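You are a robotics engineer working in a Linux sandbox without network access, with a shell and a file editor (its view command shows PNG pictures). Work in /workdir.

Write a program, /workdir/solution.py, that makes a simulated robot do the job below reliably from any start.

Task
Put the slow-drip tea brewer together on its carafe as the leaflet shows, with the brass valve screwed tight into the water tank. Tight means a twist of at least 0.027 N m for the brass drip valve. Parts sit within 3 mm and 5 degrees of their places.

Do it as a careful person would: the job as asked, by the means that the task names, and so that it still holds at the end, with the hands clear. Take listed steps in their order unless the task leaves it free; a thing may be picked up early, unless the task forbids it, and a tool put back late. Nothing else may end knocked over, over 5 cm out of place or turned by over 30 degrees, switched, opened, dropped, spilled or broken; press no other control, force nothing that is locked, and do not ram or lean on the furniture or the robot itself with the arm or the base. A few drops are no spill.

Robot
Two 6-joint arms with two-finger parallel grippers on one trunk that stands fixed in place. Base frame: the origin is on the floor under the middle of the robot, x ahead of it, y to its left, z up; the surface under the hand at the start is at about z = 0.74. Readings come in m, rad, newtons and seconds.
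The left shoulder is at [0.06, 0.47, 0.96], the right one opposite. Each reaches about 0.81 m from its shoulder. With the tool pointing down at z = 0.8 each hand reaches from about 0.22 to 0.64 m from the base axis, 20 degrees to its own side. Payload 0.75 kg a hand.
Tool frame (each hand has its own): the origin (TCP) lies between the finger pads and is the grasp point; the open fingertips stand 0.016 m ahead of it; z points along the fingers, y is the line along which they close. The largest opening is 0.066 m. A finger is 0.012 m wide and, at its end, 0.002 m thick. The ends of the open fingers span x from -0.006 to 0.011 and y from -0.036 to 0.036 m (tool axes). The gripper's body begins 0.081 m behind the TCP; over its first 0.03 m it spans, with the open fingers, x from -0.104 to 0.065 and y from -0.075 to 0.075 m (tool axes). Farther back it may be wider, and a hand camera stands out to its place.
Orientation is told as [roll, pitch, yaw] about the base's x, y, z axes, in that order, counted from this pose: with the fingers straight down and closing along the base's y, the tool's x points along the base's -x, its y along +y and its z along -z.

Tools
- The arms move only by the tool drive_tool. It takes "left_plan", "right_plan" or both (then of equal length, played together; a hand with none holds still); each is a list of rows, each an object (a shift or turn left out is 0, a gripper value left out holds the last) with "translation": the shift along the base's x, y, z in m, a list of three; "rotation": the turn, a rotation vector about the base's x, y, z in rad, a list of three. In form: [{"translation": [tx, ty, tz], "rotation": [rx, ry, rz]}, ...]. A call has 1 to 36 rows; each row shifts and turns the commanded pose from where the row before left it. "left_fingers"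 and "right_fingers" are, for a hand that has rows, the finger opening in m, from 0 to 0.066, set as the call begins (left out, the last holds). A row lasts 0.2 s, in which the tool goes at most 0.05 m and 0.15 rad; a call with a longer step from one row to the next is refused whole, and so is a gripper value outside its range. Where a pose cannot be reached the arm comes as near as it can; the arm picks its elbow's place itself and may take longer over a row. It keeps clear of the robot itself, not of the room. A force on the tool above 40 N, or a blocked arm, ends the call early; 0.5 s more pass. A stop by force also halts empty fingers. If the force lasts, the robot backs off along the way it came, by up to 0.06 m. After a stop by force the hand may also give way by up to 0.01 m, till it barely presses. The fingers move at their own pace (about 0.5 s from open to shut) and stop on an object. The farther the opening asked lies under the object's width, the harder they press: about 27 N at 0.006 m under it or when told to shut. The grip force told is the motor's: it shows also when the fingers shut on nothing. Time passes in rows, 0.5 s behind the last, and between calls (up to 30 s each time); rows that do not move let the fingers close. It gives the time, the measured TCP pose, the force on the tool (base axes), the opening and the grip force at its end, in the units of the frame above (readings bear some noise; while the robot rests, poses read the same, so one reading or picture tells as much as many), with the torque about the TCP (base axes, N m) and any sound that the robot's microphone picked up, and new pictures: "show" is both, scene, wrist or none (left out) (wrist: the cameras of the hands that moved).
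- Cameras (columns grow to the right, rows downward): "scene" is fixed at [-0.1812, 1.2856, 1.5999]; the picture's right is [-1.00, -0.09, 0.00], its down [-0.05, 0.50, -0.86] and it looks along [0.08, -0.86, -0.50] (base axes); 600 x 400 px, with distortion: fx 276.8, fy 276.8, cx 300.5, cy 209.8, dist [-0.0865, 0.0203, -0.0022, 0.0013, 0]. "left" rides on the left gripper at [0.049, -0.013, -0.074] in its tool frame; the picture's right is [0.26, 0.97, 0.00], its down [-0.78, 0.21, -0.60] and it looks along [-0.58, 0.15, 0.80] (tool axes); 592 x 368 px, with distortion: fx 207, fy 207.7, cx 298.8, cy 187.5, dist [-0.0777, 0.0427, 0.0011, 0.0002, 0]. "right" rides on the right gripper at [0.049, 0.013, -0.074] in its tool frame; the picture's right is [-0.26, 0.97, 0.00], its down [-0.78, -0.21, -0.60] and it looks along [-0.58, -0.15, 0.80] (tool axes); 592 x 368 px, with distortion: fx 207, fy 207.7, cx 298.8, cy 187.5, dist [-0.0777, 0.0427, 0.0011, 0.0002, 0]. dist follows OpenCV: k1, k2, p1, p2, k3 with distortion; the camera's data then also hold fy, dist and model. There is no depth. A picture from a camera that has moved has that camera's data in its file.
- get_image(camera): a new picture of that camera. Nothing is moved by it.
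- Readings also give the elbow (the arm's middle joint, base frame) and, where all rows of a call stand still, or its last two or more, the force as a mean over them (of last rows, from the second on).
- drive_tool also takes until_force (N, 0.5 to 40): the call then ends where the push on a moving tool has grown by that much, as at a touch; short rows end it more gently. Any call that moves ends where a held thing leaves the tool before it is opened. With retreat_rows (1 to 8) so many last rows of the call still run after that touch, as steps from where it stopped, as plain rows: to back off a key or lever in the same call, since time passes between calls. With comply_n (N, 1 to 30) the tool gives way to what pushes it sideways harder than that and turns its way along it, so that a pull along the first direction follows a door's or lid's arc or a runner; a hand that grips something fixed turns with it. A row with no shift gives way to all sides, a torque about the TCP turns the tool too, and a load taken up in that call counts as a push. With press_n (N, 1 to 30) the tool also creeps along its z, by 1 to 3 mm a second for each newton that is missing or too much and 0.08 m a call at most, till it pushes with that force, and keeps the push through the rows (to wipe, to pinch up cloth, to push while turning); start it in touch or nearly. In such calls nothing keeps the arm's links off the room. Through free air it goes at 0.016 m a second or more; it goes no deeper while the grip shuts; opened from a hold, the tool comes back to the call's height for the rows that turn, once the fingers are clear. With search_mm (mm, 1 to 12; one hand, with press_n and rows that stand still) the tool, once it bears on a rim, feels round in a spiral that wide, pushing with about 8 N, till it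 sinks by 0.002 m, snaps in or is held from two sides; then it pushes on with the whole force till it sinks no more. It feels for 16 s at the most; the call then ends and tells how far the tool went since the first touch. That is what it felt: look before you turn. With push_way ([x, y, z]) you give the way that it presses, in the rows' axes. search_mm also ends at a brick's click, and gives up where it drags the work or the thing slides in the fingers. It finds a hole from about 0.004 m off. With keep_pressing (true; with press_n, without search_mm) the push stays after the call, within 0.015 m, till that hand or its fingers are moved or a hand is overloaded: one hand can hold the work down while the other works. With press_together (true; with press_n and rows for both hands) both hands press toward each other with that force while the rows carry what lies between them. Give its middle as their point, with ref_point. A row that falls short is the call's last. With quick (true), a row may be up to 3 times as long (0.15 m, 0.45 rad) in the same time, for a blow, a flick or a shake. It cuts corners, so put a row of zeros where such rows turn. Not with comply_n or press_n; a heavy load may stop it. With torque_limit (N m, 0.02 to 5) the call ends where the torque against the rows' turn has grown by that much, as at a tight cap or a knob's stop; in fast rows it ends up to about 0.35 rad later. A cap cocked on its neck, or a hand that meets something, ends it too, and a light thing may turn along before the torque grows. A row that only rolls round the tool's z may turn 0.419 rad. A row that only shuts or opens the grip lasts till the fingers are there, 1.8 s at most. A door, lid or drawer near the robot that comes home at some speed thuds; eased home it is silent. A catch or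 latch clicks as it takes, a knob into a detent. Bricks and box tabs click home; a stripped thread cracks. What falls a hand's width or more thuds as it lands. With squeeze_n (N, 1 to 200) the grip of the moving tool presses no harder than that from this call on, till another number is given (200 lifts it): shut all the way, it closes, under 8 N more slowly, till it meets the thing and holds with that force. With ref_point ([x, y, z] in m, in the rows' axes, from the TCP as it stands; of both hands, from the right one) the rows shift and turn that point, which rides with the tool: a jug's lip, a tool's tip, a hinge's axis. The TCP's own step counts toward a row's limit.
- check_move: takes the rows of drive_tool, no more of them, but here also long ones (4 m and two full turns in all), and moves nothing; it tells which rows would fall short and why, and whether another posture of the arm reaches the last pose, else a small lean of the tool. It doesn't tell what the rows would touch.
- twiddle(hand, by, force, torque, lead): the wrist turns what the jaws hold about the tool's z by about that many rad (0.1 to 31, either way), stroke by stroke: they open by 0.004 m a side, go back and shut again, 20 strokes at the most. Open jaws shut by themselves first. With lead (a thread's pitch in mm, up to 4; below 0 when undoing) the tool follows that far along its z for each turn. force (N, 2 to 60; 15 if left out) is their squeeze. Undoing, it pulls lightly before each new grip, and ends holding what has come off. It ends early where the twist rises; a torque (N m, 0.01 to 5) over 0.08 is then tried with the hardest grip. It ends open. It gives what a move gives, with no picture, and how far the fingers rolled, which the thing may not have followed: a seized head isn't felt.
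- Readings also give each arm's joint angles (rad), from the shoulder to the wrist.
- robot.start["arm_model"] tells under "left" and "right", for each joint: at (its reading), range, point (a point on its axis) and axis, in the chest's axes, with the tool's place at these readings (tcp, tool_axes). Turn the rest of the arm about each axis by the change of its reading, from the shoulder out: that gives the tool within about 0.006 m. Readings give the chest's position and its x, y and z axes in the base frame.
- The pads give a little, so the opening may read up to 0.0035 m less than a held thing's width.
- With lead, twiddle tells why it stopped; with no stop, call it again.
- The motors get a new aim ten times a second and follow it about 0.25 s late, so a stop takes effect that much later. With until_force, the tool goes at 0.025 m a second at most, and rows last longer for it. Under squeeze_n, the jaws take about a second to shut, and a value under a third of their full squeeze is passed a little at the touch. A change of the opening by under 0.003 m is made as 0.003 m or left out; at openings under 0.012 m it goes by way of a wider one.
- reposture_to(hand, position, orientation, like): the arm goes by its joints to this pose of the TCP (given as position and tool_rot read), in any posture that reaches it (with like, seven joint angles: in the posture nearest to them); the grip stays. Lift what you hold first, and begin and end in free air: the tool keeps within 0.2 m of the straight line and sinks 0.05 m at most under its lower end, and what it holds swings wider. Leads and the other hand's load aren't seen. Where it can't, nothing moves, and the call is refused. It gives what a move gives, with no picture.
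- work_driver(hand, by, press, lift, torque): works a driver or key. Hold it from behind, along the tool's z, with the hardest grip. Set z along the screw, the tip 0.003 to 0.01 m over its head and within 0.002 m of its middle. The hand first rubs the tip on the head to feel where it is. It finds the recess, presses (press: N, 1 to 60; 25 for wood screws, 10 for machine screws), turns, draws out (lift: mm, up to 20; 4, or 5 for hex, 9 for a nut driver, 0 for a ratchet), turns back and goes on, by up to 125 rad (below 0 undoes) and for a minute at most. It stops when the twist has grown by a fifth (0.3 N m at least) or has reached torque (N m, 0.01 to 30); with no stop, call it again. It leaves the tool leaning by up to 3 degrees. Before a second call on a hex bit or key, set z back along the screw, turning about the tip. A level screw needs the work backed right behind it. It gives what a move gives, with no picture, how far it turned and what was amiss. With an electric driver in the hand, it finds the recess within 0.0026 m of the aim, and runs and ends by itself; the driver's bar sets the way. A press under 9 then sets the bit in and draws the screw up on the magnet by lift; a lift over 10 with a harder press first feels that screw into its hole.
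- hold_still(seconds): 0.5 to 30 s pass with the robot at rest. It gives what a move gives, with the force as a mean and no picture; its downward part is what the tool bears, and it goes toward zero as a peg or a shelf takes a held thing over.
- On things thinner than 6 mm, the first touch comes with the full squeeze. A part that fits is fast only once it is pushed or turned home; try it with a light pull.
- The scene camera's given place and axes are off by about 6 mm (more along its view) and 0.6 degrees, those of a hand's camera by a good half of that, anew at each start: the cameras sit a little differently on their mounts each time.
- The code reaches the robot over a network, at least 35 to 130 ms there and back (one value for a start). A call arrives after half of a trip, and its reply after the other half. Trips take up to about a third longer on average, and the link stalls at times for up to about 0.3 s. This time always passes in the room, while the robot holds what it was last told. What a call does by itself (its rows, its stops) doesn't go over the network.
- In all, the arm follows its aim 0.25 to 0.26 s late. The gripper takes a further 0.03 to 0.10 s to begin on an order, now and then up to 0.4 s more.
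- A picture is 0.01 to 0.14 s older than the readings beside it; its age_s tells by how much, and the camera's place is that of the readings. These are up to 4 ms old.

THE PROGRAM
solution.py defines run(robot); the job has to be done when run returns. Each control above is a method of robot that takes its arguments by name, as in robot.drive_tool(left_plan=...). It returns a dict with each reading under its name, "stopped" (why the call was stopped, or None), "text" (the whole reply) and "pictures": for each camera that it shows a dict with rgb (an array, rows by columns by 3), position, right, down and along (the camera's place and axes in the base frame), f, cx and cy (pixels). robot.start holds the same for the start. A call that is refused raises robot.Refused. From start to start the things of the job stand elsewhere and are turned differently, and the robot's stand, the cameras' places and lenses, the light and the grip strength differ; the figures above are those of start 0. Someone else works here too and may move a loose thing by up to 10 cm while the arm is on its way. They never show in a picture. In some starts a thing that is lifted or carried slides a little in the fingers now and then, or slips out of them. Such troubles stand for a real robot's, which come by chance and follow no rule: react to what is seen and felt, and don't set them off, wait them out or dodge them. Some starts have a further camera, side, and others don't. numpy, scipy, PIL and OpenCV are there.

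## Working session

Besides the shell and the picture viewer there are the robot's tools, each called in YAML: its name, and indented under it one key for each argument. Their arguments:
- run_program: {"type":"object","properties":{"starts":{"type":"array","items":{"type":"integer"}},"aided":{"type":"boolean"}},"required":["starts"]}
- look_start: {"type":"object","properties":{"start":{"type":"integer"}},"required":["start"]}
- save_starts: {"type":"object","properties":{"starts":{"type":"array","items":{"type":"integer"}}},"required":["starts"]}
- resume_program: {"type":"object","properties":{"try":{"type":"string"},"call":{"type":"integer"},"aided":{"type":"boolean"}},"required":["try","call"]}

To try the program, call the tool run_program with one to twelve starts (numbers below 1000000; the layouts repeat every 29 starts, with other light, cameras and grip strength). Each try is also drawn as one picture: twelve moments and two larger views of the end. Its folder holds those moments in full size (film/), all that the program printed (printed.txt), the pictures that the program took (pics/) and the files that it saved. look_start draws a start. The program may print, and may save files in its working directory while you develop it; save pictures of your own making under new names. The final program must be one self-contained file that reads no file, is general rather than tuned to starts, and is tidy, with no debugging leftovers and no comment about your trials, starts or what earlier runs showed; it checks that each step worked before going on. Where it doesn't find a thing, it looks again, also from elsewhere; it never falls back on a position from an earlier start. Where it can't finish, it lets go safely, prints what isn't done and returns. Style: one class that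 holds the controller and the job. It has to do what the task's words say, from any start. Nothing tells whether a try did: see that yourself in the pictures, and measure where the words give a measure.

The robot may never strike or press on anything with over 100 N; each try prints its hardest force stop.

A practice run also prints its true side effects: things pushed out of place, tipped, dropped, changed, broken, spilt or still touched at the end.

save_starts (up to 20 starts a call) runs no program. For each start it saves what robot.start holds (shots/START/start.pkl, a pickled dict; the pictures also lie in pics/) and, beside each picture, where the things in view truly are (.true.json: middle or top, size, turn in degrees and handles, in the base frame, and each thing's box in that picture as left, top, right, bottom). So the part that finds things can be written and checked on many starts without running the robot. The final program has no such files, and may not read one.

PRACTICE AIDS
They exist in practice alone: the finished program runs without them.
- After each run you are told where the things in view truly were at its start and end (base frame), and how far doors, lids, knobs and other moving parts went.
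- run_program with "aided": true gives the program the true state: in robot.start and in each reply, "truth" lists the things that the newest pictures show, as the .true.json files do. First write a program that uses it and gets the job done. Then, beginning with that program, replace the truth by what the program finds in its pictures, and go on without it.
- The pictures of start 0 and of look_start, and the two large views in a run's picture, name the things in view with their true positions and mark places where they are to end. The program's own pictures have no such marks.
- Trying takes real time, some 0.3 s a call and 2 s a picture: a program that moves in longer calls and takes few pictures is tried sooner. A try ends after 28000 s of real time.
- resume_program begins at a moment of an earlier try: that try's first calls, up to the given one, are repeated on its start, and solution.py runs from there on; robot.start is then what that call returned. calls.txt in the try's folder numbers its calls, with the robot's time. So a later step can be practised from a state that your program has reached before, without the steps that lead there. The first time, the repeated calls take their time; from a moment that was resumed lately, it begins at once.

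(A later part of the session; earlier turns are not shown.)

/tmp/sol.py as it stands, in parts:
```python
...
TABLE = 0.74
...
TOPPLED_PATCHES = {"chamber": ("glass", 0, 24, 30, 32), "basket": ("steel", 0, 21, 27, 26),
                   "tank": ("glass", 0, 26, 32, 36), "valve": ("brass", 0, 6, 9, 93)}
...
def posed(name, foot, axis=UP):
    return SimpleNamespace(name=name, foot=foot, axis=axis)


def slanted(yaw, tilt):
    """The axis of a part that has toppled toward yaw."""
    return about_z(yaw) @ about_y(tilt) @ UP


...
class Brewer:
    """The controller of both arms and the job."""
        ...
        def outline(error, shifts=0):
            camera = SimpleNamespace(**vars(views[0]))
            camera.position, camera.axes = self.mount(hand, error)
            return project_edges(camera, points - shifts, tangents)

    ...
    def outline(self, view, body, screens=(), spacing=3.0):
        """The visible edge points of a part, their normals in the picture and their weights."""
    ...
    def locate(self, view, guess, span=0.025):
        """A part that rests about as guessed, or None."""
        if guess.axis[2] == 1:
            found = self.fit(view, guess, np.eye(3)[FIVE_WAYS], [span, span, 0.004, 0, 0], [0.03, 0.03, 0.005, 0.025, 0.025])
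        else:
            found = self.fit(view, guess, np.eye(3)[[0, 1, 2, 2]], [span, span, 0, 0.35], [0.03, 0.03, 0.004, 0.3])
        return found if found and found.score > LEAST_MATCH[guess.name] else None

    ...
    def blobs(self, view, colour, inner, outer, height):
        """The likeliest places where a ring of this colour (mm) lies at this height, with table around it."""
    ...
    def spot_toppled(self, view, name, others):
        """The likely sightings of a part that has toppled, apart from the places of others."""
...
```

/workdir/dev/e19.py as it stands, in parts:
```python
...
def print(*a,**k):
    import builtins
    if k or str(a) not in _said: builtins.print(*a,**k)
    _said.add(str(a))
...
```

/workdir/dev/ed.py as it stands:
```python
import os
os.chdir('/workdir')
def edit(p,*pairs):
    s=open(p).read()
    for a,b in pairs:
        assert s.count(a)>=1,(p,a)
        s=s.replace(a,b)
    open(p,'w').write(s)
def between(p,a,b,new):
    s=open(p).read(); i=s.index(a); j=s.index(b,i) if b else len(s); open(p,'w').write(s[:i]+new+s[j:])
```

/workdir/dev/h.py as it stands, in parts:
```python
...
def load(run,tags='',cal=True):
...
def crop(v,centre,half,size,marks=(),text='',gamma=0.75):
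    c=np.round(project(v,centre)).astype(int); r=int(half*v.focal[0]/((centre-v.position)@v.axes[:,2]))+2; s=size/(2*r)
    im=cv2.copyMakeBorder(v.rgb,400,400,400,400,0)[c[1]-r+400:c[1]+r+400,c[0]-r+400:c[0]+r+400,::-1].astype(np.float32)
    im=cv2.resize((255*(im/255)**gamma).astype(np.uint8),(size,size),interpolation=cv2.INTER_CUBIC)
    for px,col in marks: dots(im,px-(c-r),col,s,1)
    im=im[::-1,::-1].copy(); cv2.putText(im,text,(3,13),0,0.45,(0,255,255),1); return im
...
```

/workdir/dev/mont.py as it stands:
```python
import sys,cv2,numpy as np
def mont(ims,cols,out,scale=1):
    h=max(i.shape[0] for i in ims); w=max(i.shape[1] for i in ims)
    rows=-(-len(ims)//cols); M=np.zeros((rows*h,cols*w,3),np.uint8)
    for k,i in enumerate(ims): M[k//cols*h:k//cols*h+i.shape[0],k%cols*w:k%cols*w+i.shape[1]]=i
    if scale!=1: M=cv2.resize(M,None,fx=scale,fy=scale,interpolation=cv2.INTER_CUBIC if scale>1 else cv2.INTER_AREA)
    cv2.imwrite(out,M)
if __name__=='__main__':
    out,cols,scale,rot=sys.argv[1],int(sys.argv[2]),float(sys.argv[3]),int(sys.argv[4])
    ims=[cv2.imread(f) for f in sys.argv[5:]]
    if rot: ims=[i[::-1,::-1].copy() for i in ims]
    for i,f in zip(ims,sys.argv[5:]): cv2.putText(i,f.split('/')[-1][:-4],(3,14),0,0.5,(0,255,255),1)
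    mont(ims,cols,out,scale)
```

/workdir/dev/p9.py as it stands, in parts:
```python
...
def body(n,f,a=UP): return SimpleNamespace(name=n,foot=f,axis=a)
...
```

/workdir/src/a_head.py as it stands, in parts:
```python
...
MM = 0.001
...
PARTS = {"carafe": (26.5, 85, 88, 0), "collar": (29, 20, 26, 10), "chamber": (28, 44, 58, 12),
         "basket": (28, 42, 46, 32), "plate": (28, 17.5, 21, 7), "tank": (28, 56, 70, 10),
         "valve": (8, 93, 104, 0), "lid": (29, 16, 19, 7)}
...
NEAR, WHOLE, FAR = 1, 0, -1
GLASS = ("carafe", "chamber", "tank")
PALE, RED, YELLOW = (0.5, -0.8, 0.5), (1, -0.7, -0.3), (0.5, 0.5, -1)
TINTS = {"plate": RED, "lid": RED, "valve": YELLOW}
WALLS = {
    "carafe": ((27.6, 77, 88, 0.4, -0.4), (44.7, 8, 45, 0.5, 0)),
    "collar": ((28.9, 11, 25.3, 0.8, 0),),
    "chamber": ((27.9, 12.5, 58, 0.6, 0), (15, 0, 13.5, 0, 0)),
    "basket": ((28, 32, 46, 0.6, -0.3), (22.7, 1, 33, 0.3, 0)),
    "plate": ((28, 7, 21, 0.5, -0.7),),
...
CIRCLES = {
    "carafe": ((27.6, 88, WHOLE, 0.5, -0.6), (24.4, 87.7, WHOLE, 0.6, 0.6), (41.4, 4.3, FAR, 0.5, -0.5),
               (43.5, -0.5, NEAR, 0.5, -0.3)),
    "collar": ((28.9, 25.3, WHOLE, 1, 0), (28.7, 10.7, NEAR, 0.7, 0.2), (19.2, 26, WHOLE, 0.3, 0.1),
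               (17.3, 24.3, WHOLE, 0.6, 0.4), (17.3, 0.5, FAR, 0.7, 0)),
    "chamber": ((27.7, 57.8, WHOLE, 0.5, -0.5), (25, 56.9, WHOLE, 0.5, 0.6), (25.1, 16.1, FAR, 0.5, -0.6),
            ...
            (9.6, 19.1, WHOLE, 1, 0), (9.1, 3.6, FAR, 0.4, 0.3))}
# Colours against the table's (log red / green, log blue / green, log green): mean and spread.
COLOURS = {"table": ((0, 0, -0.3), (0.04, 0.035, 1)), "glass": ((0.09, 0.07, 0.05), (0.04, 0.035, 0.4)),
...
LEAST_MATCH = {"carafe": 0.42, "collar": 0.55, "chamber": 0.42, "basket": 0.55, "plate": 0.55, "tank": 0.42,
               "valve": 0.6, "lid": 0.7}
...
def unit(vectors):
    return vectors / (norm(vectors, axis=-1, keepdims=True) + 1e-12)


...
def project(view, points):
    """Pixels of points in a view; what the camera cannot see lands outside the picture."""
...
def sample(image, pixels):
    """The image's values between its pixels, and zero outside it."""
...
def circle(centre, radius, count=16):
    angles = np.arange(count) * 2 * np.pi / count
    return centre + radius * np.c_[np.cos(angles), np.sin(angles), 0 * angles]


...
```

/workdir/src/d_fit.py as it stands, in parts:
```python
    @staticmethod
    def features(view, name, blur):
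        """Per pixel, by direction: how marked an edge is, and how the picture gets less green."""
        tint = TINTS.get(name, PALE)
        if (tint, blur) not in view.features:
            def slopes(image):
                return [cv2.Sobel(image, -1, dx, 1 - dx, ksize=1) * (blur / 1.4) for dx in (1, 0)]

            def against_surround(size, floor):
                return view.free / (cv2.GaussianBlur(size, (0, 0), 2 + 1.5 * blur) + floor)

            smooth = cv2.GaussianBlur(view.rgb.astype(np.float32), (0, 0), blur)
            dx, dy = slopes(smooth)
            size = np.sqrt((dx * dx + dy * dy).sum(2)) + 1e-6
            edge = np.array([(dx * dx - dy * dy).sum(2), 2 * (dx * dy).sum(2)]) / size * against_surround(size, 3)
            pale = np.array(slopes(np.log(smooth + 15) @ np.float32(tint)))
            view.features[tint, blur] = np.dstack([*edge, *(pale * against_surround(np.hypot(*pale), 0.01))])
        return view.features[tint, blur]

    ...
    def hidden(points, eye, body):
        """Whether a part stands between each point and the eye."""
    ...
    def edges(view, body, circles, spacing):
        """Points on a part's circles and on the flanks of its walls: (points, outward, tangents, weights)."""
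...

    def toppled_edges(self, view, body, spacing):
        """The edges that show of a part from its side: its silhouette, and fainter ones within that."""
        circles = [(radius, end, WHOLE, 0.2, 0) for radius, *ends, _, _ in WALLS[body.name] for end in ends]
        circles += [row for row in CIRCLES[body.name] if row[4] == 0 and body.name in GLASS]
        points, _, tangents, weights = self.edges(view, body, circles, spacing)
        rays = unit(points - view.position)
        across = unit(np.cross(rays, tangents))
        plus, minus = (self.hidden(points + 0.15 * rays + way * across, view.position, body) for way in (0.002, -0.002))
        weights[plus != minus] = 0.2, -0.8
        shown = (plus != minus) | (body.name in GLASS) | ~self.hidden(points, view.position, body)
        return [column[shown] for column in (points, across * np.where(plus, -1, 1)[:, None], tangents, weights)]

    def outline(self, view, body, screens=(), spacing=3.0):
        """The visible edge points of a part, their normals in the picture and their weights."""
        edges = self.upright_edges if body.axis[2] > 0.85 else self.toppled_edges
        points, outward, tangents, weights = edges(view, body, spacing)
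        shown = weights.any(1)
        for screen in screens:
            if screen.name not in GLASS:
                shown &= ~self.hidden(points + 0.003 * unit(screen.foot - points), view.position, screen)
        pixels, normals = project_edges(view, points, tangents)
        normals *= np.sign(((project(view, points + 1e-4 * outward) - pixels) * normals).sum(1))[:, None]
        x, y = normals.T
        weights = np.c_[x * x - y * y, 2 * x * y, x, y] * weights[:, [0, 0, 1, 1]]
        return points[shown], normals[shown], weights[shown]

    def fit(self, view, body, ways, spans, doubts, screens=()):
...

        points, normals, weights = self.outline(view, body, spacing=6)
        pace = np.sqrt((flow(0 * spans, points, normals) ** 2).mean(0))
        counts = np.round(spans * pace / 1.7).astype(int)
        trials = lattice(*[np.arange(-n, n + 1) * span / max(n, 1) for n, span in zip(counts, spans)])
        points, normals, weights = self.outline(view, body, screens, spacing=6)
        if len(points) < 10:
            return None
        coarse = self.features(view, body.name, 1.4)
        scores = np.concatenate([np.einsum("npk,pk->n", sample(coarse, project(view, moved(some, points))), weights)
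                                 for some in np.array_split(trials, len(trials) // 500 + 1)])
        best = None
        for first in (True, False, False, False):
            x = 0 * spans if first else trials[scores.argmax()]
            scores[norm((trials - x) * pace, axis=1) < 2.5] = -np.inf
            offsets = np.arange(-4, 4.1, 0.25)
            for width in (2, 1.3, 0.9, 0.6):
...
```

View /workdir/pics/m.png

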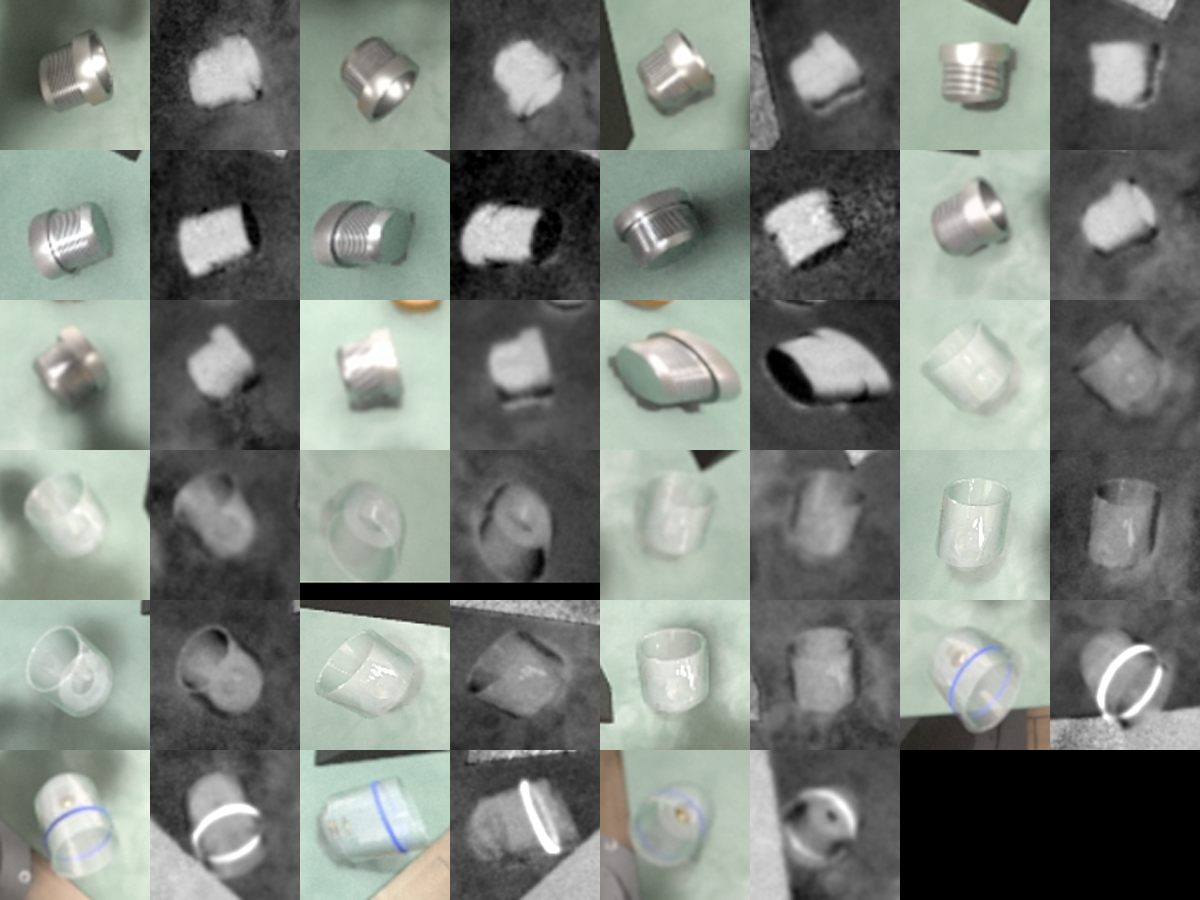

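```bash
cd /workdir/dev && python - <<'E'
from ed import *
edit('src/a_head.py',('PALE, RED, YELLOW = (0.5, -0.8, 0.5), ','PALE, GREY, RED, YELLOW = (0.5, -0.8, 0.5), (0.5, -1, 0.5), '))
edit('src/d_fit.py',('def features(view, name, blur)','def features(view, body, blur)'),
('tint = TINTS.get(name, PALE)','tint = TINTS.get(body.name, PALE if body.axis[2] > 0.85 else GREY)'),
('self.features(view, body.name,','self.features(view, body,'))
between('src/d_fit.py','    def toppled_edges','    def outline','''    def toppled_edges(self, view, body, spacing):
        """The edges that show of a part from its side. What faces down mirrors the table's colour."""
        circles = [(radius, end, WHOLE, W[0], 0) for radius, *ends, _, _ in WALLS[body.name] for end in ends]
        circles += [(*row[:3], W[1], 0) for row in CIRCLES[body.name] if row[4] == 0 and body.name in GLASS]
        points, _, tangents, weights = self.edges(view, body, circles, spacing)
        rays = unit(points - view.position)
        across = unit(np.cross(rays, tangents))
        plus, minus = (self.hidden(points + 0.15 * rays + way * across, view.position, body) for way in (0.002, -0.002))
        outward, border = across * np.where(plus, -1, 1)[:, None], plus != minus
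        lit = np.clip(W[2] + 2 * outward[border, 2:], 0, 1)
        weights[border] = lit * [W[3], -0.8] + (1 - lit) * [W[4], W[5]]
        shown = border | (body.name in GLASS) | ~self.hidden(points, view.position, body)
        return [column[shown] for column in (points, outward, tangents, weights)]

''')
E
cat > q16.py <<'E'
from h import *
from multiprocessing import Pool
for k in LEAST_MATCH: LEAST_MATCH[k]=0
YAW={('20','basket'):-77,('23','basket'):50,('25','basket'):-93,('26','basket'):-53,('t9','basket'):-6,('23','chamber'):43,('26','chamber'):75,('20','tank'):62,('26','tank'):-120,('21','tank'):-51,('22','tank'):130,('12','tank'):90}
def go(a):
    global W
    run,tag,Ws=a; b,V=load(run,tag); b.margin=lambda p:1; out=[]
    for v in V:
        for n in 'tank','chamber','basket':
            t=v.raw.get(n)
            if not t or t['tilt']<30: continue
            c=np.array(t['centre'])
            if norm(c-v.position)>0.42 or sample(v.free,project(v,circle(c,0.04))).min()<0.5: continue
            b.blobs=lambda *a:[p for p in Brewer.blobs(b,*a) if norm(p-c)<0.04][:1]
            for i,W in enumerate(Ws):
                S=b.spot_toppled(v,n,[])
                if not S: out.append((i,n,run[-2:],0,99,99,99,0)); continue
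                s=S[0]; y=np.degrees(np.arctan2(s.axis[1],s.axis[0]))
                out.append((i,n,run[-2:],s.score,(y-YAW.get((run[-2:],n),0)+180)%360-180,np.degrees(np.arccos(s.axis[2]))-t['tilt'],norm(s.foot+s.axis*PARTS[n][2]*MM/2-c)*1e3,norm(c-v.position)))
        v.features.clear()
    return out
if __name__=='__main__':
    cv2.setNumThreads(1); Ws=eval(sys.argv[1])
    with Pool(2) as p: R=sum(p.map(go,[('041_start%d'%i,'^lying',Ws) for i in (20,21,23,26,22,25)]+[('039_start9','^search basket',Ws),('039_start12','^search tank',Ws)],1),[])
    print([(round(r[3],2),int(r[4])) for r in R if r[1:3]==('basket','21')])
    for i,W in enumerate(Ws):
        o=[]
        for n in 'tank','chamber','basket':
            A=np.array([r[3:] for r in R if r[:2]==(i,n) and (r[2],n) in YAW]); ok=(abs(A[:,1])<15)&(abs(A[:,2])<10)
            o.append('%s %d/%d sc %.2f bad %.2f yaw %.1f e %.1f'%(n,ok.sum(),len(A),np.median(A[ok,0]),A[~ok,0].max() if (~ok).any() else 0,A[ok,1].std(),np.median(A[ok,3])))
        print(W,*o,sep=' | ')
E
OMP_NUM_THREADS=1 timeout 570 python q16.py "[(0.2,0.8,0.6,0.2,0.4,0),(0.2,0.8,0.6,0.4,0.4,0.2),(0.4,0.8,0.9,0.3,0.5,0),(0.1,0.8,0.3,0.1,0.2,0)]"
```

```text
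multiprocessing.pool.RemoteTraceback: 
"""
Traceback (most recent call last):
  File "/workdir/dev/q16.py", line 16, in go
    S=b.spot_toppled(v,n,[])
  File "/tmp/sol.py", line 715, in spot_toppled
    fits.append(self.locate(view, posed(name, foot, axis), 0.012))
                ~~~~~~~~~~~^^^^^^^^^^^^^^^^^^^^^^^^^^^^^^^^^^^^^^
  File "/tmp/sol.py", line 623, in locate
    found = self.fit(view, guess, np.eye(3)[[0, 1, 2, 2]], [span, span, 0, 0.35], [0.03, 0.03, 0.004, 0.3])
  File "/tmp/sol.py", line 583, in fit
    points, normals, weights = self.outline(view, body, spacing=6)
                               ~~~~~~~~~~~~^^^^^^^^^^^^^^^^^^^^^^^
  File "/tmp/sol.py", line 550, in outline
    points, outward, tangents, weights = edges(view, body, spacing)
                                         ~~~~~^^^^^^^^^^^^^^^^^^^^^
  File "/tmp/sol.py", line 535, in toppled_edges
    circles = [(radius, end, WHOLE, W[0], 0) for radius, *ends, _, _ in WALLS[body.name] for end in ends]
                                    ^
NameError: name 'W' is not defined
"""

The above exception was the direct cause of the following exception:

Traceback (most recent call last):
  File "/workdir/dev/q16.py", line 24, in <module>
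    with Pool(2) as p: R=sum(p.map(go,[('041_start%d'%i,'^lying',Ws) for i in (20,21,23,26,22,25)]+[('039_start9','^search basket',Ws),('039_start12','^search tank',Ws)],1),[])
                             ~~~~~^^^^^^^^^^^^^^^^^^^^^^^^^^^^^^^^^^^^^^^^^^^^^^^^^^^^^^^^^^^^^^^^^^^^^^^^^^^^^^^^^^^^^^^^^^^^^^^^^^^^^^^^^^^^^^^^^^^^^^^^^^^^^^^^^^^^^^^^^^
NameError: name 'W' is not defined
```

```bash
cd /workdir/dev && sed -i 's/^                S=b.spot_toppled/                sys.modules["h"].W=W; S=b.spot_toppled/' q16.py && OMP_NUM_THREADS=1 timeout 570 python q16.py "[(0.2,0.8,0.6,0.2,0.4,0),(0.2,0.8,0.6,0.4,0.4,0.2),(0.4,0.8,0.9,0.3,0.5,0),(0.1,0.8,0.3,0.1,0.2,0)]" 2>&1 | tail
```

```text
[(np.float64(0.66), 92), (np.float64(0.67), 92), (np.float64(0.62), 91), (np.float64(0.66), 92), (np.float64(0.6), 93), (np.float64(0.67), 91), (np.float64(0.56), 89), (np.float64(0.61), 89), (np.float64(0.48), 90), (np.float64(0.53), 91), (np.float64(0.43), -15), (np.float64(0.51), 92)]
(0.2, 0.8, 0.6, 0.2, 0.4, 0) | tank 16/25 sc 0.59 bad 0.58 yaw 6.9 e 4.3 | chamber 4/7 sc 0.48 bad 0.45 yaw 5.2 e 3.4 | basket 18/23 sc 0.51 bad 0.65 yaw 2.1 e 3.5
(0.2, 0.8, 0.6, 0.4, 0.4, 0.2) | tank 16/25 sc 0.59 bad 0.55 yaw 6.0 e 4.5 | chamber 5/7 sc 0.55 bad 0.43 yaw 5.0 e 2.9 | basket 21/23 sc 0.57 bad 0.61 yaw 1.0 e 3.0
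(0.4, 0.8, 0.9, 0.3, 0.5, 0) | tank 16/25 sc 0.55 bad 0.54 yaw 5.6 e 4.7 | chamber 6/7 sc 0.45 bad 0.29 yaw 5.2 e 5.1 | basket 16/23 sc 0.51 bad 0.63 yaw 2.1 e 4.4
(0.1, 0.8, 0.3, 0.1, 0.2, 0) | tank 15/25 sc 0.64 bad 0.61 yaw 6.1 e 3.3 | chamber 4/7 sc 0.46 bad 0.42 yaw 5.9 e 2.1 | basket 21/23 sc 0.52 bad 0.60 yaw 3.0 e 3.1
```

```bash
cd /workdir/dev && cat > q17.py <<'E'
from h import *
from q16 import YAW
import h
h.W=(0.2,0.8,0.6,0.4,0.4,0.2); ims=[]
for run,tag,n in [('041_start%d'%i,'^lying','tank') for i in (20,21,26,22)]+[('039_start12','^search tank','tank'),('041_start26','^lying','chamber')]:
    b,V=load(run,tag); b.margin=lambda p:1
    for v in V:
        t=v.raw.get(n)
        if not t or t['tilt']<30: continue
        c=np.array(t['centre'])
        if norm(c-v.position)>0.42 or sample(v.free,project(v,circle(c,0.04))).min()<0.5: continue
        B=[p for p in Brewer.blobs(b,v,*TOPPLED_PATCHES[n][:3],TABLE+0.032) if norm(p-c)<0.04][:1]; b.blobs=lambda *a:B
        S=b.spot_toppled(v,n,[]); ax=slanted(np.radians(YAW[run[-2:],n]),np.radians(t['tilt'])); T=b.locate(v,posed(n,c-ax*PARTS[n][2]*MM/2,ax),0.006)
        if S and S[0].axis@ax>0.97: continue
        ims.append(crop(v,c,0.065,200,[(project(v,np.array(B)),(255,0,0))] if B else [],text=f'{run[-2:]} blob {B and int(norm((B[0]-c)[:2])*1e3)}'))
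        ims.append(crop(v,c,0.065,200,[(project(v,b.outline(v,T)[0]),(0,0,255))],text=f'true {T.score:.2f} got {S[0].score if S else 0:.2f}'))
mont(ims[:24],6,'/workdir/pics/m.png')
E
OMP_NUM_THREADS=1 timeout 500 python q17.py
```

```text
(no output)
```

View /workdir/pics/m.png

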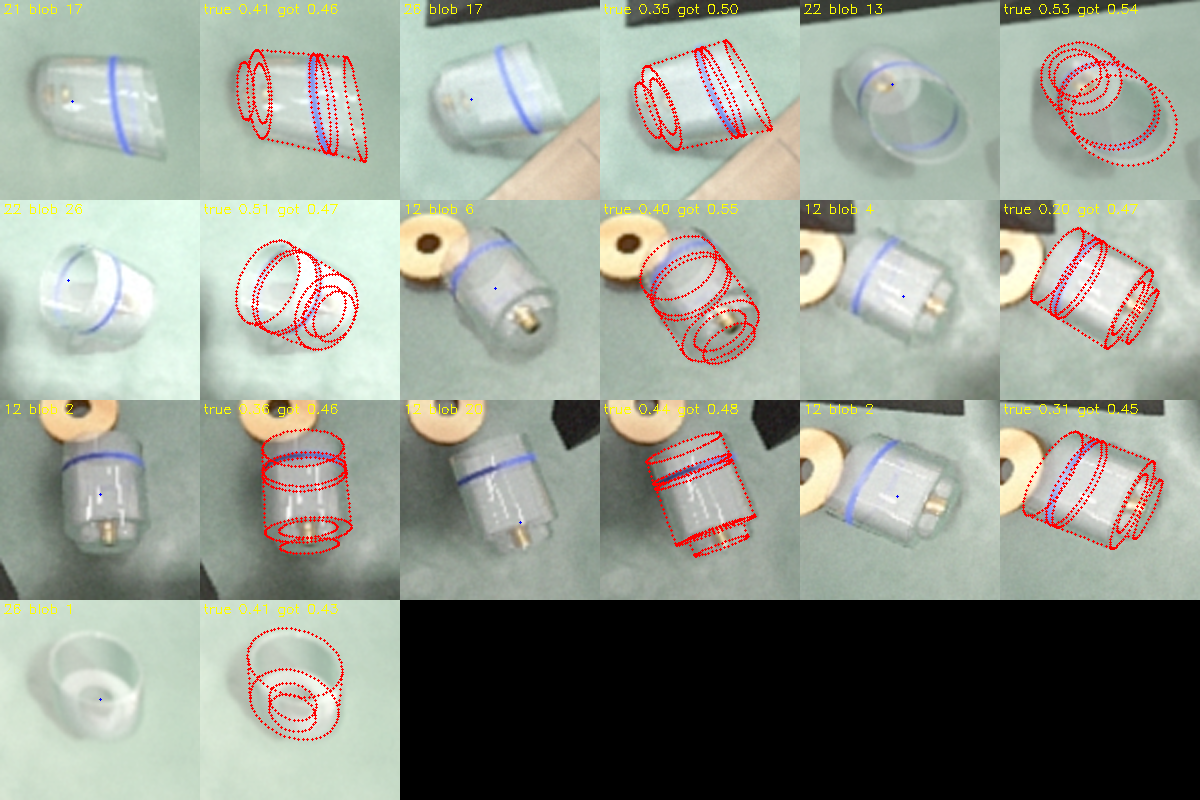

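```bash
cd /workdir/dev && python - <<'E'
from ed import *
edit('src/d_fit.py',('shown = border | (body.name in GLASS) | ~self','shown = border | ~self'))
edit('src/e_find.py',('posed(name, foot, axis), 0.012)','posed(name, foot, axis), 0.018)'))
edit('dev/q16.py',("YAW={","YAW={('21','basket'):91,"),("    print([(round","    if 0:print([(round"))
E
OMP_NUM_THREADS=1 timeout 570 python q16.py "[(0.2,0.8,0.6,0.4,0.4,0.2),(0.4,0.8,0.6,0.4,0.4,0.2),(0.4,1.2,0.6,0.5,0.5,0.2)]" 2>&1 | tail
```

```text
(0.2, 0.8, 0.6, 0.4, 0.4, 0.2) | tank 14/25 sc 0.69 bad 0.74 yaw 3.9 e 4.3 | chamber 6/7 sc 0.60 bad 0.47 yaw 7.6 e 5.1 | basket 24/26 sc 0.57 bad 0.61 yaw 1.1 e 3.2
(0.4, 0.8, 0.6, 0.4, 0.4, 0.2) | tank 12/25 sc 0.71 bad 0.74 yaw 3.4 e 4.5 | chamber 6/7 sc 0.61 bad 0.46 yaw 7.2 e 5.1 | basket 24/26 sc 0.57 bad 0.59 yaw 0.9 e 3.2
(0.4, 1.2, 0.6, 0.5, 0.5, 0.2) | tank 17/25 sc 0.69 bad 0.66 yaw 2.8 e 4.6 | chamber 6/7 sc 0.64 bad 0.48 yaw 6.8 e 5.1 | basket 24/26 sc 0.58 bad 0.61 yaw 1.1 e 3.3
```

```bash
cd /workdir/dev && python - <<'E'
from ed import *
between('src/d_fit.py','    def toppled_edges','    def outline','''    def toppled_edges(self, view, body, spacing):
        """The edges that show of a part from its side. What faces down mirrors the table's colour."""
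        circles = [(radius, end, WHOLE, W[0], 0) for radius, *ends, _, _ in WALLS[body.name] for end in ends]
        circles += [(28.5, STRIPE + side, NEAR, W[1], -W[6]) for side in (2, -2) if body.name == "tank"]
        points, _, tangents, weights = self.edges(view, body, circles, spacing)
        rays = unit(points - view.position)
        across = unit(np.cross(rays, tangents))
        plus, minus = (self.hidden(points + 0.15 * rays + way * across, view.position, body) for way in (0.002, -0.002))
        border = (plus != minus) & (weights[:, 1] == 0)
        beside_stripe = (points - body.foot - STRIPE * MM * body.axis) @ body.axis * (across @ body.axis)
        outward = across * np.where(border, 1.0 * minus - plus, np.sign(beside_stripe))[:, None]
        lit = np.clip(W[2] + 2 * outward[border, 2:], 0, 1)
        weights[border] = lit * [W[3], -0.8] + (1 - lit) * [W[4], W[5]]
        shown = border | ~self.hidden(points, view.position, body)
        return [column[shown] for column in (points, outward, tangents, weights)]

''')
edit('src/a_head.py',('# Colours against',"STRIPE = 52         # the height of the tank's blue stripe (mm)\n# Colours against"))
E
OMP_NUM_THREADS=1 timeout 570 python q16.py "[(0.3,0.4,0.6,0.5,0.5,0.2,1),(0.3,0.4,0.6,0.5,0.5,0.2,2),(0.3,1,0.6,0.5,0.5,0.2,1.5)]" 2>&1 | tail
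```

```text
(0.3, 0.4, 0.6, 0.5, 0.5, 0.2, 1) | tank 23/25 sc 0.65 bad 0.47 yaw 2.5 e 5.1 | chamber 6/7 sc 0.64 bad 0.49 yaw 7.0 e 5.1 | basket 24/26 sc 0.59 bad 0.61 yaw 1.0 e 3.2
(0.3, 0.4, 0.6, 0.5, 0.5, 0.2, 2) | tank 23/25 sc 0.71 bad 0.46 yaw 3.0 e 5.5 | chamber 6/7 sc 0.64 bad 0.49 yaw 7.0 e 5.1 | basket 24/26 sc 0.59 bad 0.61 yaw 1.0 e 3.2
(0.3, 1, 0.6, 0.5, 0.5, 0.2, 1.5) | tank 22/25 sc 0.71 bad 0.51 yaw 2.7 e 5.1 | chamber 6/7 sc 0.64 bad 0.49 yaw 7.0 e 5.1 | basket 24/26 sc 0.59 bad 0.61 yaw 1.0 e 3.2
```

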